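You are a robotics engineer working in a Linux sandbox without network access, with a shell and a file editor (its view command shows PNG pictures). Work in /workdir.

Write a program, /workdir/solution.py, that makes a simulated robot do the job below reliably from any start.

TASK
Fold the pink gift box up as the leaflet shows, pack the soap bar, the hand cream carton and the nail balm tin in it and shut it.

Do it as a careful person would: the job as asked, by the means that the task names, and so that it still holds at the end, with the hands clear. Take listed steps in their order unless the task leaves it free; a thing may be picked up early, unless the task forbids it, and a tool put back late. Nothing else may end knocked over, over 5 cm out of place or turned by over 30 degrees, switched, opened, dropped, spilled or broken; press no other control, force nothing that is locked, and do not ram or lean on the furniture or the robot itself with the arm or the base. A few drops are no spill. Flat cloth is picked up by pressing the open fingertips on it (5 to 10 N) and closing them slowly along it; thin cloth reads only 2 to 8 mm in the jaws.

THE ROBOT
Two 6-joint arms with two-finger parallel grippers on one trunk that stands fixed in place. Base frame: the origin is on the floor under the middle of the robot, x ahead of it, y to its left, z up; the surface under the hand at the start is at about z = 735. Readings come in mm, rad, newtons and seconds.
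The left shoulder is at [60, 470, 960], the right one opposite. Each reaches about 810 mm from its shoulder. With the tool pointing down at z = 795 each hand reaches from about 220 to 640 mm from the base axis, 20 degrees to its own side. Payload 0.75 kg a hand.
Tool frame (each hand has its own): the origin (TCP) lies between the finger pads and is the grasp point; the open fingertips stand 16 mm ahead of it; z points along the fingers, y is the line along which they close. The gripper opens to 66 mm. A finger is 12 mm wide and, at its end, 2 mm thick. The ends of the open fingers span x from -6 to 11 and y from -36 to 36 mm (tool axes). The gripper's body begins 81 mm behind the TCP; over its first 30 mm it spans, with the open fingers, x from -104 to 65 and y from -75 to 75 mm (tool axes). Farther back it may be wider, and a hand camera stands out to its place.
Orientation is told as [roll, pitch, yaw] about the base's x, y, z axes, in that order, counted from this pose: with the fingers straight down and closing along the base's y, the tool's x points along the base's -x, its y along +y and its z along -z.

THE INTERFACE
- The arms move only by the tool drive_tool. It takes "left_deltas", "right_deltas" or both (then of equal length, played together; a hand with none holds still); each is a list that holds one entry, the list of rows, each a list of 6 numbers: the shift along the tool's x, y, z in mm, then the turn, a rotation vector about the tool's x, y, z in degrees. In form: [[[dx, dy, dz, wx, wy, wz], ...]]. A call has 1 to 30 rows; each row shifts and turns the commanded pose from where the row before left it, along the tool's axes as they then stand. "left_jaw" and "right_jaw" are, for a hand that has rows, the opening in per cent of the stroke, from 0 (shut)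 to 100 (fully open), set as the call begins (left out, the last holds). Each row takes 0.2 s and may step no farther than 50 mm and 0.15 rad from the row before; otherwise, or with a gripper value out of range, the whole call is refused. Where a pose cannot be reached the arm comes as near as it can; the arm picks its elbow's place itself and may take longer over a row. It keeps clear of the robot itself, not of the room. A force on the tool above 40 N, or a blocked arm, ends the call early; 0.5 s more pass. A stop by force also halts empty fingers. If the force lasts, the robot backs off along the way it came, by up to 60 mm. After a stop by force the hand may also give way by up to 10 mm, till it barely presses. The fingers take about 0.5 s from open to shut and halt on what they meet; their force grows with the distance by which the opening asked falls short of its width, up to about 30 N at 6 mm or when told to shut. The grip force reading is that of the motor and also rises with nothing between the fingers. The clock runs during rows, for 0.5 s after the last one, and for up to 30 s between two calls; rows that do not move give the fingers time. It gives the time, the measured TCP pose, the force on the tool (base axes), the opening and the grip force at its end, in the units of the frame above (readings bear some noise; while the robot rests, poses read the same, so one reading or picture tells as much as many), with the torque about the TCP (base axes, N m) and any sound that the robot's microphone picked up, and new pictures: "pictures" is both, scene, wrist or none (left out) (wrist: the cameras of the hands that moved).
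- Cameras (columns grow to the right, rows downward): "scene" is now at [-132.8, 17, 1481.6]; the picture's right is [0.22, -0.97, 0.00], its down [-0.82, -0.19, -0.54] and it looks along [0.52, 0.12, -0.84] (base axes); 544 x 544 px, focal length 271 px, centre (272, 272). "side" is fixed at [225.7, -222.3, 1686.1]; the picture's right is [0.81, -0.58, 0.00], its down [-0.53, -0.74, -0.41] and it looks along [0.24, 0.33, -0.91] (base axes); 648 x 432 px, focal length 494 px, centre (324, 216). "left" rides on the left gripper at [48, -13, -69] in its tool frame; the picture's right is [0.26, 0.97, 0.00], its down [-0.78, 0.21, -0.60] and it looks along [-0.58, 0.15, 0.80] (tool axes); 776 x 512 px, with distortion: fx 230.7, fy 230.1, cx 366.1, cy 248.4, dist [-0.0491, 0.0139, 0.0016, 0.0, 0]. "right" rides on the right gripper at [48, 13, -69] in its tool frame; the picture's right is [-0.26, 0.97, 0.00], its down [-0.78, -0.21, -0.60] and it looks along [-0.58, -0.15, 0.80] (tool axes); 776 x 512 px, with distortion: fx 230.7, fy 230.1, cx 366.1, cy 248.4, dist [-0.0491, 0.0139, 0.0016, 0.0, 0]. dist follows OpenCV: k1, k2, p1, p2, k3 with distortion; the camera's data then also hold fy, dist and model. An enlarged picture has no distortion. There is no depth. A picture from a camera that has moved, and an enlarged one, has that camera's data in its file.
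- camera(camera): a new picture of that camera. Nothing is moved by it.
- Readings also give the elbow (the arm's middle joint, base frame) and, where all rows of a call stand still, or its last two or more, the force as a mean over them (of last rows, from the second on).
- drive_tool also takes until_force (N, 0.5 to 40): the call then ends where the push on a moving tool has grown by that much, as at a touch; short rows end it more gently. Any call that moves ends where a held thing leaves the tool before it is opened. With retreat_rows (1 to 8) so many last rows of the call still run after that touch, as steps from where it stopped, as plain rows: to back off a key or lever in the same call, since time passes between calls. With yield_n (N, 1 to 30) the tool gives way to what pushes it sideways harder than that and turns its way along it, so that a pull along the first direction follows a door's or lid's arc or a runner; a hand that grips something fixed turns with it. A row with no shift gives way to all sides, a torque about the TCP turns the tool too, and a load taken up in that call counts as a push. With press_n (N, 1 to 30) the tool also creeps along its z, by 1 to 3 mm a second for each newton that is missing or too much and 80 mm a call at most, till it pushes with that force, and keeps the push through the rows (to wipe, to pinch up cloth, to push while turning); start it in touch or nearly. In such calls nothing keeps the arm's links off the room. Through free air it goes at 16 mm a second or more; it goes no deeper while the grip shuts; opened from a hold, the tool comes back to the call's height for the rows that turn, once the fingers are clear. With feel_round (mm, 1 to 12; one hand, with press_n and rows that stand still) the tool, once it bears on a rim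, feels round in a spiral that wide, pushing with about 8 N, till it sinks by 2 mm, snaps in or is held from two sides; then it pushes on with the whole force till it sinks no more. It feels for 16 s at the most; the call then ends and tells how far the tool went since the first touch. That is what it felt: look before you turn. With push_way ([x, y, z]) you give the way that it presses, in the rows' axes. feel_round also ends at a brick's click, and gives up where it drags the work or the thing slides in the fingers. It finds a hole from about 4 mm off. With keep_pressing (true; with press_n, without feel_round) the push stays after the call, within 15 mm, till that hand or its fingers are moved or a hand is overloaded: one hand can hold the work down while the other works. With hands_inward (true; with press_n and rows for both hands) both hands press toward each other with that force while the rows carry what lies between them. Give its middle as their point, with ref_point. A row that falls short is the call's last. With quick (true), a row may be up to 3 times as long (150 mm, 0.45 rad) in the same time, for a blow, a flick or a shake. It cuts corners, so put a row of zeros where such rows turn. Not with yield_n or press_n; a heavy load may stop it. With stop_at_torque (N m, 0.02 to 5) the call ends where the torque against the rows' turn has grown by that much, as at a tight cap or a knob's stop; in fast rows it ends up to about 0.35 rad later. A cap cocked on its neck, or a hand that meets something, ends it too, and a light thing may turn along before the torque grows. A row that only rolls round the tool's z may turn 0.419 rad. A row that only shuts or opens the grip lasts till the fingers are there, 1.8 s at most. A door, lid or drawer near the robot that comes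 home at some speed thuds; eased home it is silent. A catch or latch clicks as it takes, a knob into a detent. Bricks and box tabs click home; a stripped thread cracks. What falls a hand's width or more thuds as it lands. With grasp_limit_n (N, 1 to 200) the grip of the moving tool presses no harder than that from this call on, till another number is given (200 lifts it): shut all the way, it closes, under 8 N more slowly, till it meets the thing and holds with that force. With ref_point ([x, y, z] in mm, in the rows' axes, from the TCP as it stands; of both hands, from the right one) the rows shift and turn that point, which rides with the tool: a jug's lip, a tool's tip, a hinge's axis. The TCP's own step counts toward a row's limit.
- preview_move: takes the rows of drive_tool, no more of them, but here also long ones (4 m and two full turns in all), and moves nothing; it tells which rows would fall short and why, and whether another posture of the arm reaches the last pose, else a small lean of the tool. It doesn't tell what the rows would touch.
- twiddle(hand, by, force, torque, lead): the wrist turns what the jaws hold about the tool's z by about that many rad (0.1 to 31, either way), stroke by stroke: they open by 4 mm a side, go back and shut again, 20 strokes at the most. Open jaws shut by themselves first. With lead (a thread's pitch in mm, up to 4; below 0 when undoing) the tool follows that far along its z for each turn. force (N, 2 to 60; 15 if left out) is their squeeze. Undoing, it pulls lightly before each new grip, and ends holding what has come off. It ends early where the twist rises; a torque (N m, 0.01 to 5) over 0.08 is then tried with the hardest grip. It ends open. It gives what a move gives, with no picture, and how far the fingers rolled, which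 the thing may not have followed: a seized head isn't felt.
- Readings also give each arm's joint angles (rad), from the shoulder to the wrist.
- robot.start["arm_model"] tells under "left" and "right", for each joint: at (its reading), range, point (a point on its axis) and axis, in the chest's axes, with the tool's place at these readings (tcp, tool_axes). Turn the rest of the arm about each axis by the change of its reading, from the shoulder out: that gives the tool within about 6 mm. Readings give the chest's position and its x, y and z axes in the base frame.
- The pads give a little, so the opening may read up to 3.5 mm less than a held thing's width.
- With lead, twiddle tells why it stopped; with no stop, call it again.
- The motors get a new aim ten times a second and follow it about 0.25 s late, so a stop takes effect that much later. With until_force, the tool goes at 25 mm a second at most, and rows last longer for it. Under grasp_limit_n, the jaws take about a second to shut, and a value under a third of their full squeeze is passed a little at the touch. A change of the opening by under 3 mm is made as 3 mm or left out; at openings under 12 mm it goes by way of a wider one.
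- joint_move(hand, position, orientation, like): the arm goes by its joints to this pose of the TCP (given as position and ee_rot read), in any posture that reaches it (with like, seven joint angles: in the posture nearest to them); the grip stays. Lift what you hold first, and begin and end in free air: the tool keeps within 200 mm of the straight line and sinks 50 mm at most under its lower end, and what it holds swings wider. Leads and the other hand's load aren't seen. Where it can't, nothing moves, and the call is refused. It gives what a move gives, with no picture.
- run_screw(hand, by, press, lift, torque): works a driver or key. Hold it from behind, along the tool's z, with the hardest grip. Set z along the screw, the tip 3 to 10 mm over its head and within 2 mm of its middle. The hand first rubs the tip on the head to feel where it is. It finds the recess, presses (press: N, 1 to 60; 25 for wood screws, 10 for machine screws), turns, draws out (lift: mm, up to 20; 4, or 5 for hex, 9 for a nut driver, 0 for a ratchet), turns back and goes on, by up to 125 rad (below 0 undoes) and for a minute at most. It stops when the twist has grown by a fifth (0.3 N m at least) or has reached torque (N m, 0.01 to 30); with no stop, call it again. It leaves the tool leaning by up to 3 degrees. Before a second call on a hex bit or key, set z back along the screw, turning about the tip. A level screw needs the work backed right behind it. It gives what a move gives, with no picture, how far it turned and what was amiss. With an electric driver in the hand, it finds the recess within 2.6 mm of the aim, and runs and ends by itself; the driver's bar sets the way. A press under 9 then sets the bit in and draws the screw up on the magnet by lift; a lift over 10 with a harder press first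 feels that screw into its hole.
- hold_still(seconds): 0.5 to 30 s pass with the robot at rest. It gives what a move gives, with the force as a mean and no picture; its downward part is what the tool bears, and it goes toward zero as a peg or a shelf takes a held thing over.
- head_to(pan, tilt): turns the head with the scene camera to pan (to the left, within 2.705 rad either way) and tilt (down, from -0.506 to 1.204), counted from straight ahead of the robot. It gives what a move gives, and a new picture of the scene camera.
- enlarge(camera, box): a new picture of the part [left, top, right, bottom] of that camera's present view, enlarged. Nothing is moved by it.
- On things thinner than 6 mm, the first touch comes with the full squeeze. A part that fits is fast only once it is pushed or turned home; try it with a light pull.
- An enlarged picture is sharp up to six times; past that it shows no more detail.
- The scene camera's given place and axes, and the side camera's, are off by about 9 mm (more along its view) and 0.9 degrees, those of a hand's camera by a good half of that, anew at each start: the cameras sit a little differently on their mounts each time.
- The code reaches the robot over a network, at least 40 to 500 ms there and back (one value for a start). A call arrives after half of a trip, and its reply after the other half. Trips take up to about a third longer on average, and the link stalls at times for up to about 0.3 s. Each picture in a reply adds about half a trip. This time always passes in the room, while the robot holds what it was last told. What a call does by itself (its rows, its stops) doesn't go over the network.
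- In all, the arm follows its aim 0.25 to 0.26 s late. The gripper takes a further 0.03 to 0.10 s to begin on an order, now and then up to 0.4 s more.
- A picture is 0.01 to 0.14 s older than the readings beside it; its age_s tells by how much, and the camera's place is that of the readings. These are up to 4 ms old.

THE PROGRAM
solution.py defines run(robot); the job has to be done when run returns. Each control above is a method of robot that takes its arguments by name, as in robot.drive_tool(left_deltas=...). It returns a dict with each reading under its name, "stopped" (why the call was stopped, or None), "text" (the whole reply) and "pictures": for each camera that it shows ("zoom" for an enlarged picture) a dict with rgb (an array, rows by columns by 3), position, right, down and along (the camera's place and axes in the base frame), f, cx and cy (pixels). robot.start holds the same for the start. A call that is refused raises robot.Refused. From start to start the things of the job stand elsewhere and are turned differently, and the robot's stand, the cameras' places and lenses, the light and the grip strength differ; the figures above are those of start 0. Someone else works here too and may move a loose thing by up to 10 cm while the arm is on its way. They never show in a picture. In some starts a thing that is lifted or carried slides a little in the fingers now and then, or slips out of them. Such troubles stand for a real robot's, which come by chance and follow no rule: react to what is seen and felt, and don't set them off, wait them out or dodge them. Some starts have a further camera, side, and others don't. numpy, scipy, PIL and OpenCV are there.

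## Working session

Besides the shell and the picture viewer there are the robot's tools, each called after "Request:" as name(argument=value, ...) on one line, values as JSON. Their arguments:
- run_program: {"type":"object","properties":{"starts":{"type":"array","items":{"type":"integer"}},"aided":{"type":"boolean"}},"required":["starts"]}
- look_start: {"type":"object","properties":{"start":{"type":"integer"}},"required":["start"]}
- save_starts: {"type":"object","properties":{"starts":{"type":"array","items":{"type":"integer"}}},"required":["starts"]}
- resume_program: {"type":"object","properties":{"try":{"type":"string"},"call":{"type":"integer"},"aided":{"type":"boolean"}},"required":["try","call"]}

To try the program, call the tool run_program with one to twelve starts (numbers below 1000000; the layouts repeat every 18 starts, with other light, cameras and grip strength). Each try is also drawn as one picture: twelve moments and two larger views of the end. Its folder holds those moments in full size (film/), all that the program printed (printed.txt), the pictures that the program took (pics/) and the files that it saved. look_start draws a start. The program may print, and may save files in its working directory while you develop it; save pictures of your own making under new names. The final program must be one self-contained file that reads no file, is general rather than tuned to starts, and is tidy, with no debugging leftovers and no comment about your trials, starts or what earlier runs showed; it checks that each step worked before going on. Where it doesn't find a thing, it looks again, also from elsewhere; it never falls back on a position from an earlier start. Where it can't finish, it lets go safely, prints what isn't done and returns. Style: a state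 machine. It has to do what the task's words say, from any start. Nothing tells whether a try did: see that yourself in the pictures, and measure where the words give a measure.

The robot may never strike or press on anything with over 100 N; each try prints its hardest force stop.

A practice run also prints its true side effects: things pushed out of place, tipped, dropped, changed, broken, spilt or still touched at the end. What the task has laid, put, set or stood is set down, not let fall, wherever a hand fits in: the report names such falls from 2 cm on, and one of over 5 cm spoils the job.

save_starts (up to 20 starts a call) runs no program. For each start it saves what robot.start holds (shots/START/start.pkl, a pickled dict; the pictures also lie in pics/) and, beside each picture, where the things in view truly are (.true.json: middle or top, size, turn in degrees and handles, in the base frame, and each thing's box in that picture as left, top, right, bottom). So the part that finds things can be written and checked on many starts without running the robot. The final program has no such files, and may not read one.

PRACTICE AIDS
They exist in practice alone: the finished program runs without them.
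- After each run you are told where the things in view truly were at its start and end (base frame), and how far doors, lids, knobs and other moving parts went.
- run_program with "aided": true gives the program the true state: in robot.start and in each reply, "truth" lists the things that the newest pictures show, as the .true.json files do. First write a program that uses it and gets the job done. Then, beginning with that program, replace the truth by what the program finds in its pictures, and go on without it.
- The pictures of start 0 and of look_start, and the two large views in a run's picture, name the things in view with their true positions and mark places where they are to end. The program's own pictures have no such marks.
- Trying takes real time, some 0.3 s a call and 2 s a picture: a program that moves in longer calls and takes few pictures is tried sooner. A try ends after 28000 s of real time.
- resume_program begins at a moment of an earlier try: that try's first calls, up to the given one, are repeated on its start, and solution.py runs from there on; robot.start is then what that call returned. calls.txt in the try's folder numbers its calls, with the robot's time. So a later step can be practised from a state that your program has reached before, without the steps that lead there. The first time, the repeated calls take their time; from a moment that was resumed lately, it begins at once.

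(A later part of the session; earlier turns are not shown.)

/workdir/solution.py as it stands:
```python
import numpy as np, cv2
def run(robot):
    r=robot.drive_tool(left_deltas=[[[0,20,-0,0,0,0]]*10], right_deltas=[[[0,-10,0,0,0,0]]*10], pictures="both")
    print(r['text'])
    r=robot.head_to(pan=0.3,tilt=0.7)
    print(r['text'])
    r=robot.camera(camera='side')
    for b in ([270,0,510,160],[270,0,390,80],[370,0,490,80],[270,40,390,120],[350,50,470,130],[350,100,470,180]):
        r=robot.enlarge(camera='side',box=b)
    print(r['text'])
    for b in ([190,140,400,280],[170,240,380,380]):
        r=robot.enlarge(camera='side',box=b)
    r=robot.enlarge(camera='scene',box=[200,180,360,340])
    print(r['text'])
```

Request:
run_program(starts=[0], aided=true)

```text
start 0: the program ran to its end; ended at 7 s after 12 calls; force stops 0; side effects: none; picture: runs/002_start0/film.png
truly, at the start (base frame, mm): pink gift box middle [322.0, 90.0, 736.0], turned -52.0 degrees; soap bar middle [606.0, -127.0, 749.0], turned 80.0 degrees; pink gift box inside top [323.0, 91.0, 737.0], turned -52.0 degrees; hand cream carton middle [586.0, -30.0, 749.0], turned 162.0 degrees; nail balm tin middle [519.0, -103.0, 748.0], turned 74.0 degrees; pink gift box back wall middle [390.0, 142.0, 736.0], turned to -0.0 degrees (shut 90.0, open 0.0); pink gift box lid middle [455.0, 192.0, 736.0], turned to -0.0 degrees (shut 90.0, open 0.0); pink gift box left back ear middle [322.0, 230.0, 736.0], turned to 0.0 degrees (shut 90.0, open 0.0); pink gift box left lid wing middle [396.0, 275.0, 736.0], turned to 0.0 degrees (shut 90.0, open 0.0); pink gift box right back ear middle [458.0, 54.0, 736.0], turned to 0.0 degrees (shut 90.0, open 0.0); pink gift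 box left side middle [254.0, 179.0, 736.0], turned to -0.0 degrees (shut 90.0, open 0.0); pink gift box right lid wing middle [520.0, 114.0, 736.0], turned to 0.0 degrees (shut 90.0, open 0.0); pink gift box right side middle [391.0, 1.0, 736.0], turned to -0.0 degrees (shut 90.0, open 0.0); pink gift box lid flap middle [517.0, 240.0, 736.0], turned to -0.0 degrees (shut 90.0, open 0.0); pink gift box front wall middle [255.0, 38.0, 736.0], turned to -0.0 degrees (shut 90.0, open 0.0); pink gift box right front ear middle [322.0, -51.0, 736.0], turned to -0.0 degrees (shut 90.0, open 0.0)
truly, at the end (base frame, mm): pink gift box middle [322.0, 90.0, 736.0], turned -52.0 degrees; soap bar middle [606.0, -127.0, 749.0], turned 80.0 degrees; pink gift box inside top [323.0, 91.0, 737.0], turned -52.0 degrees; hand cream carton middle [586.0, -30.0, 749.0], turned 162.0 degrees; nail balm tin middle [519.0, -103.0, 748.0], turned 74.0 degrees; pink gift box left lid wing middle [396.0, 275.0, 736.0], turned to 0.0 degrees (shut 90.0, open 0.0); pink gift box left back ear middle [322.0, 230.0, 736.0], turned to 0.0 degrees (shut 90.0, open 0.0); pink gift box lid flap middle [517.0, 240.0, 736.0], turned to -0.0 degrees (shut 90.0, open 0.0); pink gift box lid middle [455.0, 192.0, 736.0], turned to -0.0 degrees (shut 90.0, open 0.0); pink gift box back wall middle [390.0, 142.0, 736.0], turned to -0.0 degrees (shut 90.0, open 0.0); pink gift box left side middle [254.0, 179.0, 736.0], turned to -0.0 degrees (shut 90.0, open 0.0); gift box leaflet middle [712.0, 292.0, 868.0], turned -67.0 degrees; pink gift box right lid wing middle [520.0, 114.0, 736.0], turned to 0.0 degrees (shut 90.0, open 0.0); pink gift box right front ear middle [322.0, -51.0, 736.0], turned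 to -0.0 degrees (shut 90.0, open 0.0); pink gift box left front ear middle [186.0, 126.0, 736.0], turned to -0.0 degrees (shut 90.0, open 0.0); pink gift box right back ear middle [458.0, 54.0, 736.0], turned to 0.0 degrees (shut 90.0, open 0.0)
truly, parts that move: pink gift box back wall turns from 90 (shut) to 0 (open) degrees: -0 at the start, -0 to -0 on the way, -0 at the end; pink gift box lid turns from 90 (shut) to 0 (open) degrees: -0 at the start, -0 to -0 on the way, -0 at the end; pink gift box left back ear turns from 90 (shut) to 0 (open) degrees: 0 at the start, 0 to 0 on the way, 0 at the end; pink gift box left lid wing turns from 90 (shut) to 0 (open) degrees: 0 at the start, 0 to 0 on the way, 0 at the end; pink gift box right back ear turns from 90 (shut) to 0 (open) degrees: 0 at the start, 0 to 0 on the way, 0 at the end; pink gift box left side turns from 90 (shut) to 0 (open) degrees: -0 at the start, -0 to -0 on the way, -0 at the end; pink gift box right lid wing turns from 90 (shut) to 0 (open) degrees: 0 at the start, 0 to 0 on the way, 0 at the end; pink gift box right side turns from 90 (shut) to 0 (open) degrees: -0 at the start, -0 to -0 on the way, -0 at the end
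clock: 2.7
left_position: [389.2, 353.4, 963.8]
left_ee_rot: [0.005, 0.026, -0.004]
left_wrist_force: [2.8, -2.0, -0.1]
left_wrist_torque: [0.04, 0.07, 0.04]
left_finger_gap: 66.0
left_gripper_force: 0.0
left_joint angles: [0.339, 0.033, 0.0, 1.857, 0.003, 1.278, 0.333]
left_elbow: [126.1, 446.9, 1258.2]
right_position: [375.4, -282.1, 1003.0]
right_ee_rot: [-0.014, 0.021, 0.001]
right_wrist_force: [3.6, 1.7, 0.3]
right_wrist_torque: [-0.02, 0.07, 0.01]
right_finger_gap: 66.0
right_gripper_force: 0.0
right_joint angles: [0.538, 0.059, 0.0, 1.691, 0.0, 1.419, 0.536]
right_elbow: [126.0, -431.0, 1256.0]
left joints allow a turn about the tool's z of: [3.316, -2.618]
right joints allow a turn about the tool's z of: [2.443, -3.491]
chest position: [0.1, -0.0, 960.0]
chest axes: [[1.0, 0.0, 0.0], [0.0, 1.0, 0.0], [0.0, 0.0, 1.0]]
head pan, tilt: [0.225, 1.005]
clock: 4.4
left_position: [388.8, 353.5, 963.8]
left_ee_rot: [0.005, 0.026, -0.004]
left_wrist_force: [3.4, -1.5, -0.2]
left_wrist_torque: [0.04, 0.04, -0.02]
left_finger_gap: 66.0
left_gripper_force: 0.1
left_joint angles: [0.339, 0.033, 0.0, 1.859, 0.003, 1.278, 0.333]
left_elbow: [125.0, 446.8, 1257.8]
right_position: [375.4, -282.2, 1002.9]
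right_ee_rot: [-0.014, 0.021, 0.001]
right_wrist_force: [2.5, 2.2, 0.8]
right_wrist_torque: [-0.06, 0.04, -0.04]
right_finger_gap: 66.0
right_gripper_force: 0.1
right_joint angles: [0.538, 0.059, 0.0, 1.691, 0.0, 1.419, 0.534]
right_elbow: [126.0, -431.0, 1256.0]
chest position: [0.1, -0.0, 960.0]
chest axes: [[1.0, 0.0, 0.0], [0.0, 1.0, 0.0], [0.0, 0.0, 1.0]]
head pan, tilt: [0.302, 0.702]
5.40 times; it has an f, cx and cy of its own
3.40 times; it has an f, cx and cy of its own
```

```bash
cd /workdir; ls -R runs | head -70; cat runs/002_start0/calls.txt; python3 -c "
import cv2,glob
for f in sorted(glob.glob('runs/002_start0/pics/*.png')): print(f,cv2.imread(f).shape)"
```

```text
runs:
002_start0

runs/002_start0:
calls.txt
film
film.png
pics
printed.txt
solution.py

runs/002_start0/film:
00_0s.png
01_0s.png
02_3s.png
03_3s.png
04_3s.png
05_3s.png
06_4s.png
07_4s.png
08_4s.png
09_4s.png
10_7s.png
11_7s.png

runs/002_start0/pics:
000_left.json
000_left.png
000_right.json
000_right.png
000_scene.json
000_scene.png
000_side.json
000_side.png
001_left.json
001_left.png
001_right.json
001_right.png
001_scene.json
001_scene.png
002_scene.json
002_scene.png
003_side.json
003_side.png
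004_zoom.json
004_zoom.png
005_zoom.json
005_zoom.png
006_zoom.json
006_zoom.png
007_zoom.json
007_zoom.png
008_zoom.json
008_zoom.png
009_zoom.json
009_zoom.png
010_zoom.json
010_zoom.png
011_zoom.json
011_zoom.png
012_zoom.json
012_zoom.png
1 2.7 s drive_tool
2 4.4 s head_to
3 4.7 s camera
4 5.0 s enlarge
5 5.3 s enlarge
6 5.5 s enlarge
7 5.9 s enlarge
8 6.2 s enlarge
9 6.5 s enlarge
10 6.8 s enlarge
11 7.0 s enlarge
12 7.3 s enlarge
runs/002_start0/pics/000_left.png (512, 776, 3)
runs/002_start0/pics/000_right.png (512, 776, 3)
runs/002_start0/pics/000_scene.png (544, 544, 3)
runs/002_start0/pics/000_side.png (432, 648, 3)
runs/002_start0/pics/001_left.png (512, 776, 3)
runs/002_start0/pics/001_right.png (512, 776, 3)
runs/002_start0/pics/001_scene.png (544, 544, 3)
runs/002_start0/pics/002_scene.png (544, 544, 3)
runs/002_start0/pics/003_side.png (432, 648, 3)
runs/002_start0/pics/004_zoom.png (432, 648, 3)
runs/002_start0/pics/005_zoom.png (432, 648, 3)
runs/002_start0/pics/006_zoom.png (432, 648, 3)
runs/002_start0/pics/007_zoom.png (432, 648, 3)
runs/002_start0/pics/008_zoom.png (432, 648, 3)
runs/002_start0/pics/009_zoom.png (432, 648, 3)
runs/002_start0/pics/010_zoom.png (432, 648, 3)
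runs/002_start0/pics/011_zoom.png (432, 648, 3)
runs/002_start0/pics/012_zoom.png (544, 544, 3)
```

View /workdir/runs/002_start0/film.png

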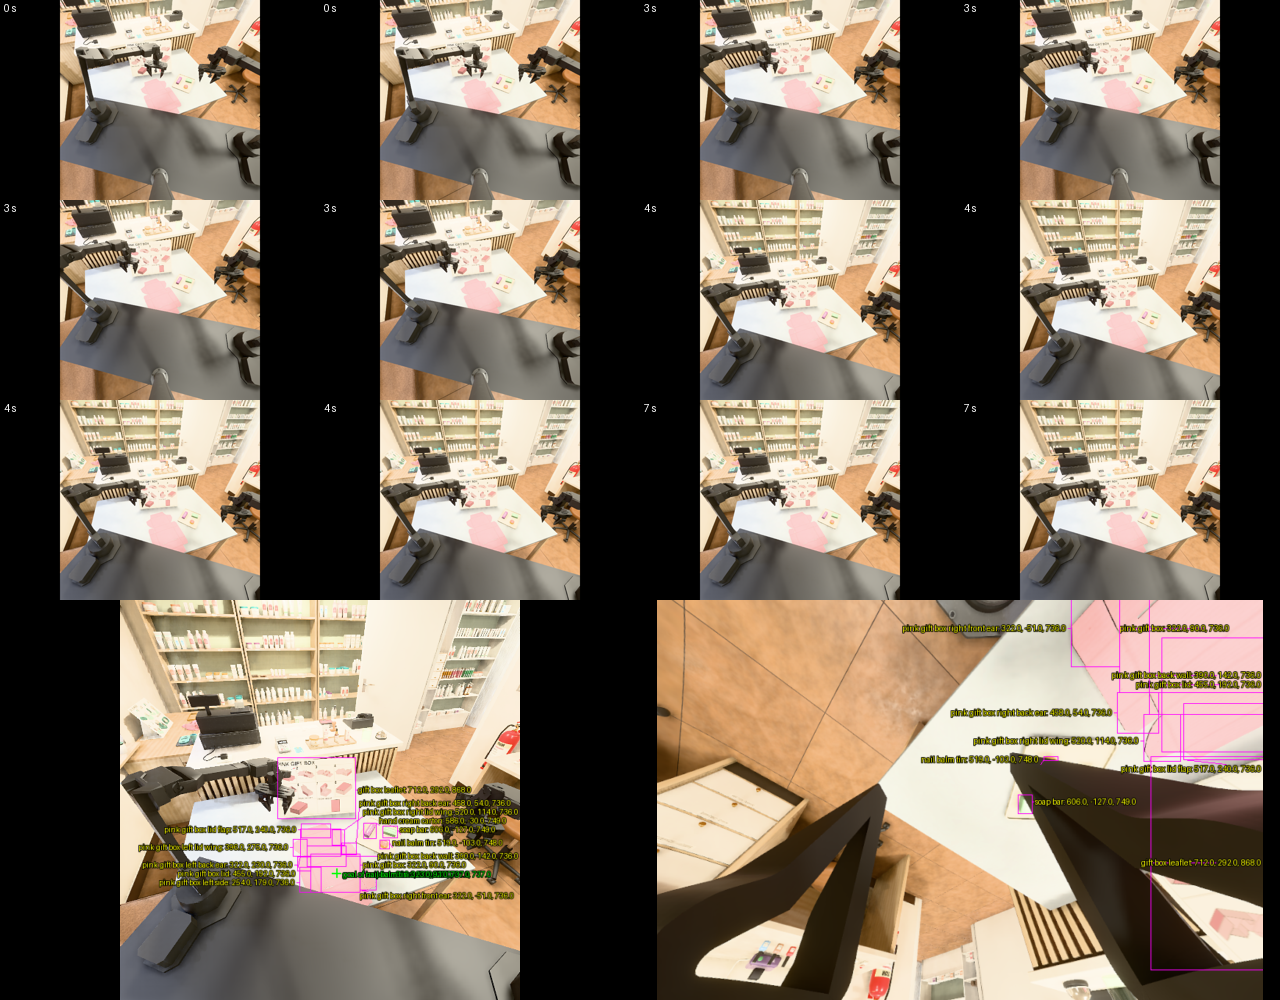

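```bash
cd /workdir; python3 -c "
import cv2,numpy as np
P='runs/002_start0/pics/'
ims=[cv2.imread(P+f'{i:03d}_zoom.png') for i in range(4,12)]
cv2.imwrite('tmp/a.png',np.vstack([np.hstack(ims[0:2]),np.hstack(ims[2:4])]))
cv2.imwrite('tmp/b.png',np.vstack([np.hstack(ims[4:6]),np.hstack(ims[6:8])]))
"
```

```text
(no output)
```

View /workdir/tmp/a.png

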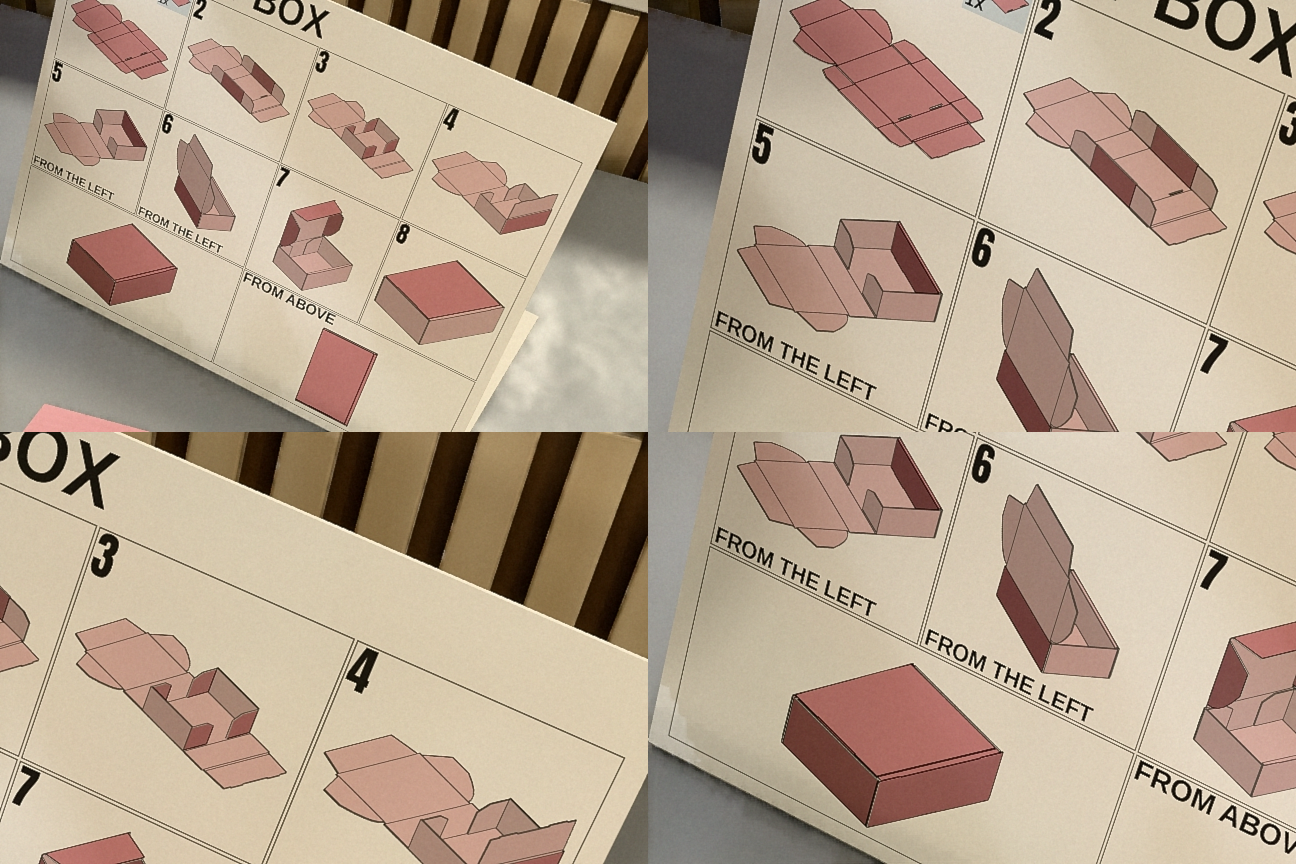

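View /workdir/tmp/b.png

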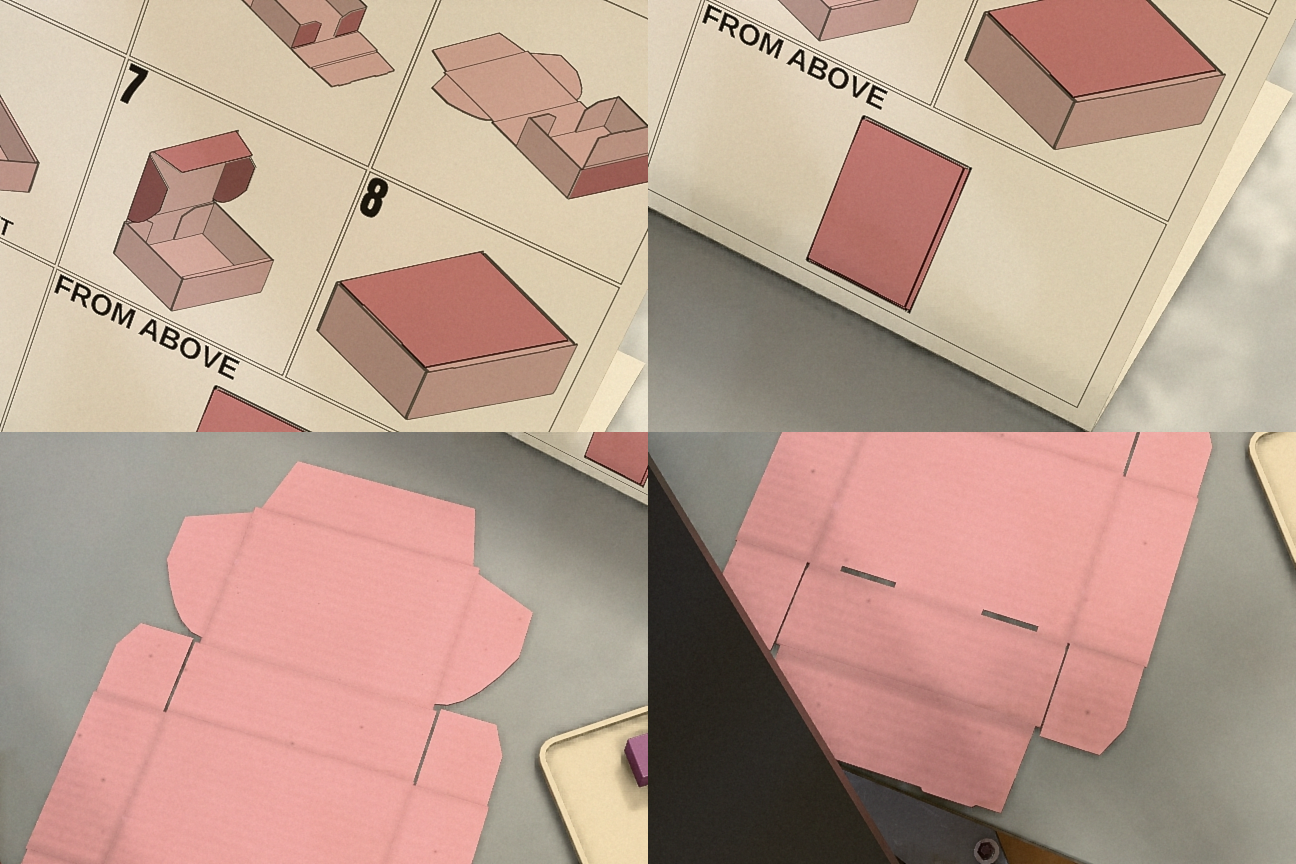

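```bash
cd /workdir; pip list 2>/dev/null | head -60; which gcc g++ cc; cat runs/002_start0/pics/010_zoom.json; echo; cat runs/002_start0/pics/003_side.json
```

```text
{"position": [225.7, -222.3, 1686.1], "right": [0.8145, -0.5801, 0.0], "down": [-0.5295, -0.7435, -0.4083], "along": [0.2369, 0.3326, -0.9128], "f": 1525.3, "cx": 413.5, "cy": 234.5, "age_s": 0.127}
{"position": [225.7, -222.3, 1686.1], "right": [0.8145, -0.5801, 0.0], "down": [-0.5295, -0.7435, -0.4083], "along": [0.2369, 0.3326, -0.9128], "f": 494.3, "cx": 324.0, "cy": 216.0, "age_s": 0.105}which: no gcc in (/usr/local/sbin:/usr/local/bin:/usr/sbin:/usr/bin:/sbin:/bin)
which: no g++ in (/usr/local/sbin:/usr/local/bin:/usr/sbin:/usr/bin:/sbin:/bin)
which: no cc in (/usr/local/sbin:/usr/local/bin:/usr/sbin:/usr/bin:/sbin:/bin)
```

View /workdir/shots/8/pics/000_side.png

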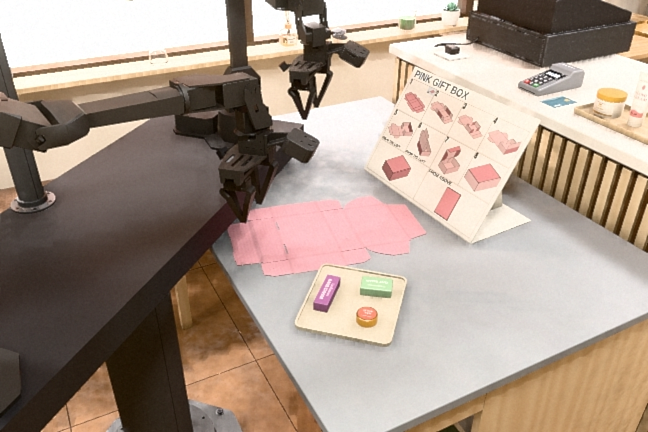

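View /workdir/shots/8/pics/000_left.png

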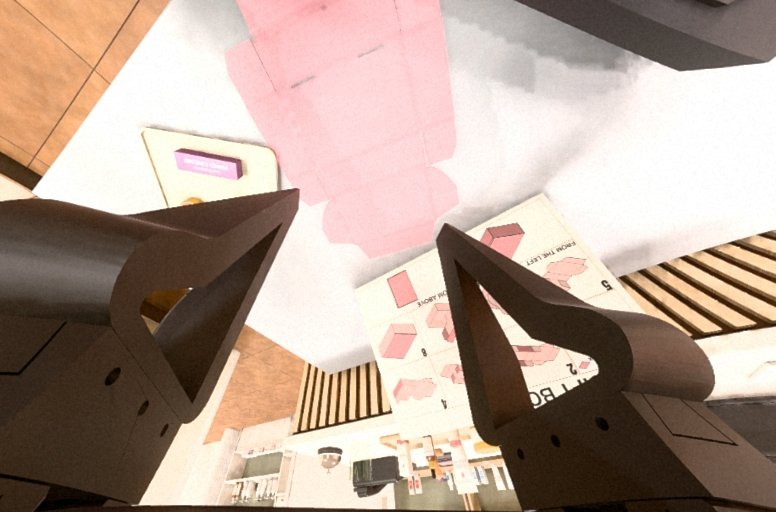

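```bash
cd /workdir; cat > tmp/viz.py <<'E'
import cv2,json,numpy as np
def load(path):
    c=json.load(open(path.replace('.png','.json')))
    c={k:(np.array(v,float) if isinstance(v,list) else v) for k,v in c.items()}
    c['rgb']=cv2.imread(path)[:,:,::-1].copy()
    return c
def project(c,P):
    d=np.asarray(P,float)-c['position']
    z=d@c['along']; x=d@c['right']/z; y=d@c['down']/z
    if 'dist' in c:
        k1,k2,p1,p2,k3=c['dist']; r2=x*x+y*y; g=1+k1*r2+k2*r2*r2+k3*r2**3
        x,y=x*g+2*p1*x*y+p2*(r2+2*x*x), y*g+p1*(r2+2*y*y)+2*p2*x*y
    return np.stack([c['cx']+c['f']*x,c['cy']+c.get('fy',c['f'])*y],-1)
def rect(c,centre,yaw,xr,yr,s,z=737):
    a=np.radians(yaw)
    X,Y=np.meshgrid(np.arange(xr[0],xr[1],1/s),np.arange(yr[1],yr[0],-1/s))
    P=np.stack([centre[0]+X*np.cos(a)-Y*np.sin(a),centre[1]+X*np.sin(a)+Y*np.cos(a),np.full_like(X,z)],-1)
    uv=project(c,P).astype(np.float32)-0.5
    return cv2.remap(c['rgb'],uv[...,0],uv[...,1],cv2.INTER_LINEAR)[:,:,::-1].copy()
E
python3 -c "
import sys; sys.path.insert(0,'tmp')
from viz import *
P='runs/002_start0/pics/'
a=rect(load(P+'010_zoom.png'),(322,90),-52.4,(-200,200),(-220,320),2)
b=rect(load(P+'011_zoom.png'),(322,90),-52.4,(-200,200),(-220,320),2)
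m=a.sum(2)==0
a[m]=b[m]
for x in range(-200,200,50): cv2.line(a,((x+200)*2,0),((x+200)*2,1080),(255,0,0),1)
for y in range(-200,320,50): cv2.line(a,(0,(320-y)*2),(800,(320-y)*2),(255,0,0),1); cv2.putText(a,str(y),(0,(320-y)*2),0,0.5,(255,255,0))
cv2.imwrite('tmp/a.png',a)
"
```

```text
(no output)
```

View /workdir/tmp/a.png

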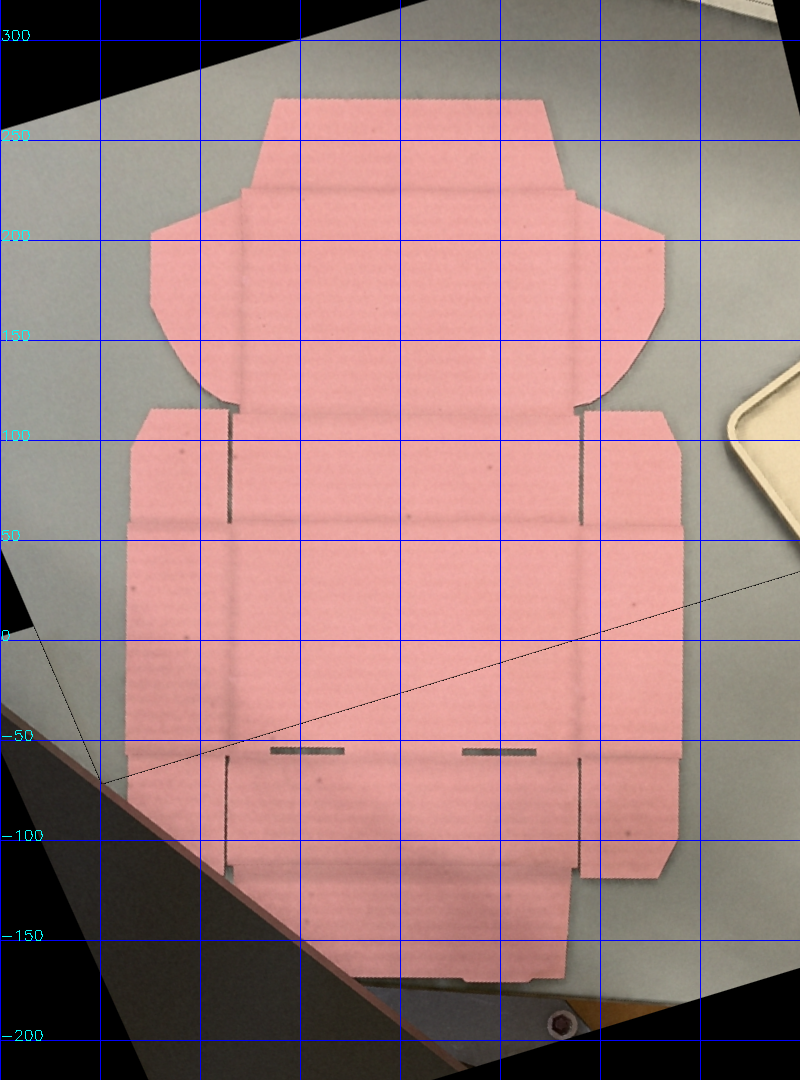

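```bash
cd /workdir; mkdir -p dev; cat > dev/lib0.py <<'E'
import numpy as np, cv2, pickle
from scipy.spatial.transform import Rotation as Rot
R0=np.diag([-1.,1,-1])
def rz(a): return Rot.from_euler('z',a,degrees=True).as_matrix()
def ry(a): return Rot.from_euler('y',a,degrees=True).as_matrix()
def rx(a): return Rot.from_euler('x',a,degrees=True).as_matrix()
def pose_of(r,h): return np.array(r[h+'_position'],float), Rot.from_euler('xyz',r[h+'_ee_rot']).as_matrix()@R0
def tilt(az,ang,yaw):
    "tool leaning so that its fingers point toward azimuth az by ang; yaw of the upright tool"
    ax=np.array([np.sin(np.radians(az)),-np.cos(np.radians(az)),0])
    return Rot.from_rotvec(ax*np.radians(ang)).as_matrix()@rz(yaw)@R0
class Bot:
    def __init__(s,robot):
        s.r=robot; s.last=robot.start; s.log=[]
        s.cmd={h:pose_of(robot.start,h) for h in('left','right')}
        s.rec('start',robot.start)
    def rec(s,tag,r):
        d={k:v for k,v in r.items() if k not in('pictures',)}
        d['tag']=tag; d['cmd']={h:(p.copy(),R.copy()) for h,(p,R) in s.cmd.items()}
        d['pics']=list(r.get('pictures',{}))
        s.log.append(d)
    def save(s): pickle.dump(s.log,open('log.pkl','wb'))
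    def path(s,h,wps,step=30,astep=7):
        p,R=s.cmd[h]; out=[]
        for q,Q in wps:
            q=np.array(q,float); Q=R if Q is None else Q
            w=Rot.from_matrix(R.T@Q).as_rotvec()
            n=int(max(1,np.ceil(np.linalg.norm(q-p)/step),np.ceil(np.degrees(np.linalg.norm(w))/astep)))
            for i in range(1,n+1): out.append((p+(q-p)*i/n,R@Rot.from_rotvec(w*i/n).as_matrix()))
            p,R=q,Q
        return out
    def move(s,left=None,right=None,step=30,astep=7,hold=0,tag='',**kw):
        P={h:s.path(h,w,step,astep) for h,w in(('left',left),('right',right)) if w is not None}
        n=max(len(v) for v in P.values())+hold
        n=max(n,1)
        for h in P: P[h]+= [P[h][-1] if P[h] else s.cmd[h]]*(n-len(P[h]))
        pics=kw.pop('pictures',None)
        for i in range(0,n,30):
            a=dict(kw)
            for h in P:
                rows=[]; p,R=s.cmd[h]
                for q,Q in P[h][i:i+30]:
                    rows.append([float(x) for x in np.r_[R.T@(q-p),np.degrees(Rot.from_matrix(R.T@Q).as_rotvec())]]); p,R=q,Q
                a[h+'_deltas']=[rows]; s.cmd[h]=(p,R)
            if pics and i+30>=n: a['pictures']=pics
            r=s.r.drive_tool(**a); s.last=r; s.rec(tag,r)
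            if r['stopped']: print('stopped',tag,r['stopped']); break
        return r
    def err(s,h):
        p,R=pose_of(s.last,h); q,Q=s.cmd[h]
        return (p-q).round(1),np.degrees(Rot.from_matrix(R@Q.T).as_rotvec()).round(1)
E
cat > dev/e1.py <<'E'
def run(robot):
    b=Bot(robot)
    def show(t):
        print(t,'L',*b.err('left'),b.last['left_wrist_force'],'R',*b.err('right'),b.last['right_wrist_force'])
    for i in range(3):
        b.move(left=[],right=[],hold=2); show('still')
    for i in range(4):
        for d in (60,-60):
            b.move(left=[(b.cmd['left'][0]+[0,0,d],None)],right=[(b.cmd['right'][0]+[d,0,0],None)]); show(d)
    for d in [1]*6+[-1]*8:
        b.move(left=[(b.cmd['left'][0]+[0,0,d],None)],right=[(b.cmd['right'][0]+[d,0,0],None)]); show(d)
    r=b.move(left=[([330,100,800],tilt(0,0,0))]); show('down')
    print(r['text'])
    r=b.move(right=[([330,-100,800],tilt(0,0,0))]); show('down')
    print(r['text'])
    r=b.move(right=[([330,-100,900],tilt(0,0,0))]); show('up')
    b.save()
E
cat dev/lib0.py dev/e1.py > solution.py
```

```text
(no output)
```

Request:
run_program(starts=[0])

```text
start 0: the program ran to its end; ended at 31 s after 28 calls; force stops 0; side effects: none; picture: runs/003_start0/film.png
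truly, at the start (base frame, mm): pink gift box middle [322.0, 90.0, 736.0], turned -52.0 degrees; soap bar middle [606.0, -127.0, 749.0], turned 80.0 degrees; pink gift box inside top [323.0, 91.0, 737.0], turned -52.0 degrees; hand cream carton middle [586.0, -30.0, 749.0], turned 162.0 degrees; nail balm tin middle [519.0, -103.0, 748.0], turned 74.0 degrees; pink gift box back wall middle [390.0, 142.0, 736.0], turned to -0.0 degrees (shut 90.0, open 0.0); pink gift box lid middle [455.0, 192.0, 736.0], turned to -0.0 degrees (shut 90.0, open 0.0); pink gift box left back ear middle [322.0, 230.0, 736.0], turned to 0.0 degrees (shut 90.0, open 0.0); pink gift box left lid wing middle [396.0, 275.0, 736.0], turned to 0.0 degrees (shut 90.0, open 0.0); pink gift box right back ear middle [458.0, 54.0, 736.0], turned to 0.0 degrees (shut 90.0, open 0.0); pink gift box left side middle [254.0, 179.0, 736.0], turned to -0.0 degrees (shut 90.0, open 0.0); pink gift box right lid wing middle [520.0, 114.0, 736.0], turned to 0.0 degrees (shut 90.0, open 0.0); pink gift box right side middle [391.0, 1.0, 736.0], turned to -0.0 degrees (shut 90.0, open 0.0); pink gift box lid flap middle [517.0, 240.0, 736.0], turned to -0.0 degrees (shut 90.0, open 0.0); pink gift box front wall middle [255.0, 38.0, 736.0], turned to -0.0 degrees (shut 90.0, open 0.0); pink gift box right front ear middle [322.0, -51.0, 736.0], turned to -0.0 degrees (shut 90.0, open 0.0)
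truly, at the end (base frame, mm): pink gift box middle [322.0, 90.0, 736.0], turned -52.0 degrees; soap bar middle [606.0, -127.0, 749.0], turned 80.0 degrees; pink gift box inside top [323.0, 91.0, 737.0], turned -52.0 degrees; hand cream carton middle [586.0, -30.0, 749.0], turned 162.0 degrees; nail balm tin middle [519.0, -103.0, 748.0], turned 74.0 degrees; pink gift box back wall middle [390.0, 142.0, 736.0], turned to -0.0 degrees (shut 90.0, open 0.0); pink gift box front wall middle [255.0, 38.0, 736.0], turned to -0.0 degrees (shut 90.0, open 0.0); pink gift box left side middle [254.0, 179.0, 736.0], turned to -0.0 degrees (shut 90.0, open 0.0); pink gift box right side middle [391.0, 1.0, 736.0], turned to -0.0 degrees (shut 90.0, open 0.0); pink gift box left back ear middle [322.0, 230.0, 736.0], turned to 0.0 degrees (shut 90.0, open 0.0); pink gift box wall top middle [232.0, 20.0, 736.0], turned to -0.0 degrees (shut 90.0, open 0.0); pink gift box right back ear middle [458.0, 54.0, 736.0], turned to 0.0 degrees (shut 90.0, open 0.0); pink gift box right front ear middle [322.0, -51.0, 736.0], turned to -0.0 degrees (shut 90.0, open 0.0); pink gift box left front ear middle [186.0, 126.0, 736.0], turned to -0.0 degrees (shut 90.0, open 0.0); pink gift box lid middle [455.0, 192.0, 736.0], turned to -0.0 degrees (shut 90.0, open 0.0); pink gift box inner wall middle [210.0, 3.0, 736.0], turned to -0.0 degrees (shut 90.0, open 0.0)
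truly, parts that move: pink gift box back wall turns from 90 (shut) to 0 (open) degrees: -0 at the start, -0 to -0 on the way, -0 at the end; pink gift box lid turns from 90 (shut) to 0 (open) degrees: -0 at the start, -0 to -0 on the way, -0 at the end; pink gift box left back ear turns from 90 (shut) to 0 (open) degrees: 0 at the start, 0 to 0 on the way, 0 at the end; pink gift box left lid wing turns from 90 (shut) to 0 (open) degrees: 0 at the start, 0 to 0 on the way, 0 at the end; pink gift box right back ear turns from 90 (shut) to 0 (open) degrees: 0 at the start, 0 to 0 on the way, 0 at the end; pink gift box left side turns from 90 (shut) to 0 (open) degrees: -0 at the start, -0 to -0 on the way, -0 at the end; pink gift box right lid wing turns from 90 (shut) to 0 (open) degrees: 0 at the start, 0 to 0 on the way, 0 at the end; pink gift box right side turns from 90 (shut) to 0 (open) degrees: -0 at the start, -0 to -0 on the way, -0 at the end
-0.1] [1.3, 0.4, 1.0]
-1 L [ 0.1 -0.4  2.1] [-0.  -0.1  0. ] [1.2, -0.6, 0.9] R [ 1.7  0.  -3.3] [-0.3  0.2 -0.1] [0.0, 0.4, 0.9]
-1 L [ 0.5 -0.7  2.7] [-0.1 -0.2  0. ] [0.4, -1.2, 0.7] R [ 1.4  0.3 -4.2] [-0.4  0.5  0. ] [3.0, 2.3, 0.7]
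-1 L [ 0.8 -1.2  3.4] [-0.2 -0.3 -0.1] [0.7, -0.4, 1.0] R [ 2.4  0.3 -4.3] [-0.4  0.5  0. ] [3.1, 2.8, 1.6]
-1 L [ 0.8 -1.2  4.3] [-0.2 -0.3 -0.1] [1.0, -0.5, 0.8] R [ 1.8  0.4 -4.6] [-0.5  0.6  0. ] [3.3, 1.8, 0.0]
-1 L [ 1.2 -1.6  5.3] [-0.5 -0.4 -0.1] [0.6, -0.5, 1.1] R [ 1.3  0.3 -5.1] [-0.5  0.6  0. ] [2.4, 3.5, 0.4]
down L [ 3.6 -2.   5.7] [-0.5 -0.3 -0. ] [0.7, -1.2, 1.0] R [ 1.3  0.4 -5.1] [-0.5  0.6  0. ] [3.5, 2.5, -0.2]
clock: 27.0
left_position: [333.6, 98.0, 805.7]
left_ee_rot: [-0.008, -0.005, 0.0]
left_wrist_force: [0.7, -1.2, 1.0]
left_wrist_torque: [0.06, 0.05, -0.01]
left_finger_gap: 66.0
left_gripper_force: 0.0
left_joint angles: [0.935, 0.581, 0.0, 1.602, 0.002, 0.948, 0.935]
left_elbow: [187.1, 296.9, 1178.0]
right_position: [373.2, -183.6, 999.7]
right_ee_rot: [-0.021, 0.023, 0.005]
right_wrist_force: [3.5, 2.5, -0.2]
right_wrist_torque: [-0.05, 0.09, -0.01]
right_finger_gap: 66.0
right_gripper_force: 0.1
right_joint angles: [0.742, 0.253, 0.0, 1.438, 0.0, 1.482, 0.735]
right_elbow: [157.9, -380.3, 1235.3]
left joints allow a turn about the tool's z of: [4.014, -2.094]
chest position: [0.1, -0.0, 960.0]
chest axes: [[1.0, 0.0, 0.0], [0.0, 1.0, 0.0], [0.0, 0.0, 1.0]]
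head pan, tilt: [0.225, 1.005]
down L [ 3.8 -1.6  5.3] [-0.4 -0.4 -0. ] [1.6, -0.8, 0.6] R [-0.9 -1.9  4.6] [-0.4 -0.   0.2] [-1.0, -1.5, 0.5]
clock: 29.3
left_position: [333.8, 98.4, 805.3]
left_ee_rot: [-0.007, -0.007, 0.0]
left_wrist_force: [1.6, -0.8, 0.6]
left_wrist_torque: [0.03, 0.07, 0.01]
left_finger_gap: 66.0
left_gripper_force: 0.1
left_joint angles: [0.935, 0.581, 0.0, 1.604, 0.0, 0.946, 0.937]
left_elbow: [187.1, 296.9, 1178.0]
right_position: [329.1, -101.9, 804.6]
right_ee_rot: [-0.007, 0.0, 0.004]
right_wrist_force: [-1.0, -1.5, 0.5]
right_wrist_torque: [-0.1, 0.05, 0.04]
right_finger_gap: 66.0
right_gripper_force: 0.0
right_joint angles: [0.941, 0.574, 0.0, 1.618, -0.003, 0.955, 0.941]
right_elbow: [186.0, -298.1, 1179.0]
right joints allow a turn about the tool's z of: [2.094, -4.014]
chest position: [0.1, -0.0, 960.0]
chest axes: [[1.0, 0.0, 0.0], [0.0, 1.0, 0.0], [0.0, 0.0, 1.0]]
head pan, tilt: [0.225, 1.005]
up L [ 3.8 -1.6  5.3] [-0.4 -0.4  0.1] [0.8, 0.7, 1.9] R [ -1.   -2.4 -10.6] [-1.2  0.6  0.1] [0.1, 0.1, -1.1]
```

```bash
cd /workdir; head -26 runs/003_start0/printed.txt; ls runs/003_start0
```

```text
still L [ 0.  -0.1  0. ] [0. 0. 0.] [-0.6, 0.7, -0.4] R [0. 0. 0.] [0. 0. 0.] [0.4, 1.1, 0.1]
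still L [ 0.  -0.1  0. ] [0. 0. 0.] [-0.6, 0.2, -0.3] R [0. 0. 0.] [0. 0. 0.] [-1.3, 0.2, 0.5]
still L [ 0.  -0.1  0. ] [0. 0. 0.] [-0.6, 1.0, -0.7] R [0. 0. 0.] [0. 0. 0.] [-0.6, -0.2, 0.6]
60 L [-0.3  0.1 -9. ] [ 0.9  1.  -0. ] [0.2, -0.7, -1.2] R [-2.  -2.  -0.9] [ 0.1 -0.1 -0.3] [-3.0, -1.4, -0.6]
-60 L [-0.3 -0.2  2.6] [0. 0. 0.] [1.5, -1.2, 0.8] R [ 1.8  3.5 -5.6] [-0.5  0.5  0.2] [2.5, 1.9, 0.3]
60 L [ -0.9   0.4 -10.8] [ 0.9  0.9 -0.1] [0.3, 0.2, -2.0] R [-1.8 -0.5  0.6] [-0.   0.1 -0.3] [-2.6, -2.7, -1.6]
-60 L [ 0.3 -0.7  5.3] [-0.3 -0.3 -0.1] [0.2, -1.2, 1.0] R [ 0.2  1.3 -2.9] [-0.4  0.5  0.2] [3.9, 2.4, 0.6]
60 L [-0.3 -0.1 -9.7] [ 0.7  0.7 -0.1] [-0.5, 0.5, -2.2] R [-3.2 -1.5  0.9] [ 0.1 -0.1 -0.3] [-3.0, -2.3, -1.7]
-60 L [ 1.2 -1.4  4.3] [-0.4 -0.4 -0.1] [0.9, -1.0, 1.1] R [ 0.   2.8 -4.2] [-0.5  0.5  0.2] [3.0, 1.6, 0.8]
60 L [ -0.2  -0.3 -12.3] [ 0.8  0.8 -0.1] [-0.6, 0.5, -0.9] R [-2.8 -1.   0. ] [ 0.1 -0.1 -0.3] [-2.4, -1.4, -1.5]
-60 L [ 1.3 -1.7  4.2] [-0.4 -0.5 -0.1] [1.0, 0.0, 1.2] R [ 0.9  1.5 -4.4] [-0.5  0.5  0.1] [3.1, 3.1, -0.3]
1 L [ 1.4 -1.7  3.1] [-0.4 -0.5 -0.1] [1.1, -0.9, 1.5] R [-0.3  1.1 -5.3] [-0.5  0.6  0.1] [2.3, 1.4, 0.5]
1 L [ 1.4 -1.7  2.1] [-0.4 -0.5 -0.1] [0.5, -0.3, 1.7] R [-1.3  1.1 -5.3] [-0.5  0.6  0.1] [0.3, -0.4, -1.0]
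1 L [ 0.9 -1.2  1.1] [-0.3 -0.3 -0.1] [-1.0, 0.4, 0.2] R [-1.7  0.4 -5.2] [-0.5  0.5 -0.1] [0.1, 0.4, -1.1]
1 L [ 0.4 -0.7  0. ] [-0.1 -0.1  0. ] [-0.4, -0.2, -0.7] R [-2.6  0.3 -5.2] [-0.5  0.5 -0.1] [-1.5, -0.5, -1.7]
1 L [-0.1 -0.3 -1. ] [0. 0. 0.] [-0.6, 1.2, -0.2] R [-2.4  0.2 -4.4] [-0.4  0.5 -0.1] [-1.7, -1.6, -2.1]
1 L [-0.5  0.5 -2.1] [ 0.2  0.1 -0. ] [-1.0, 1.2, -0.6] R [-2.3  0.  -3.3] [-0.3  0.2 -0.1] [-1.5, -2.3, -1.0]
-1 L [-0.6  0.5 -1.1] [ 0.2  0.2 -0. ] [0.4, -0.6, -0.1] R [-1.3  0.  -3.3] [-0.3  0.2 -0.1] [-0.6, -1.8, -0.4]
-1 L [-0.4  0.4 -0.1] [ 0.1  0.1 -0. ] [0.9, 0.2, 0.6] R [-0.3  0.  -3.3] [-0.3  0.2 -0.1] [-0.1, -0.1, 0.2]
-1 L [-0.1  0.1  0.9] [-0.  -0.  -0.1] [0.2, -0.8, 0.1] R [ 0.7  0.  -3.3] [-0.3  0.2 -0.1] [1.3, 0.4, 1.0]
-1 L [ 0.1 -0.4  2.1] [-0.  -0.1  0. ] [1.2, -0.6, 0.9] R [ 1.7  0.  -3.3] [-0.3  0.2 -0.1] [0.0, 0.4, 0.9]
-1 L [ 0.5 -0.7  2.7] [-0.1 -0.2  0. ] [0.4, -1.2, 0.7] R [ 1.4  0.3 -4.2] [-0.4  0.5  0. ] [3.0, 2.3, 0.7]
-1 L [ 0.8 -1.2  3.4] [-0.2 -0.3 -0.1] [0.7, -0.4, 1.0] R [ 2.4  0.3 -4.3] [-0.4  0.5  0. ] [3.1, 2.8, 1.6]
-1 L [ 0.8 -1.2  4.3] [-0.2 -0.3 -0.1] [1.0, -0.5, 0.8] R [ 1.8  0.4 -4.6] [-0.5  0.6  0. ] [3.3, 1.8, 0.0]
-1 L [ 1.2 -1.6  5.3] [-0.5 -0.4 -0.1] [0.6, -0.5, 1.1] R [ 1.3  0.3 -5.1] [-0.5  0.6  0. ] [2.4, 3.5, 0.4]
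down L [ 3.6 -2.   5.7] [-0.5 -0.3 -0. ] [0.7, -1.2, 1.0] R [ 1.3  0.4 -5.1] [-0.5  0.6  0. ] [3.5, 2.5, -0.2]
calls.txt
film
film.png
log.pkl
pics
printed.txt
solution.py
```

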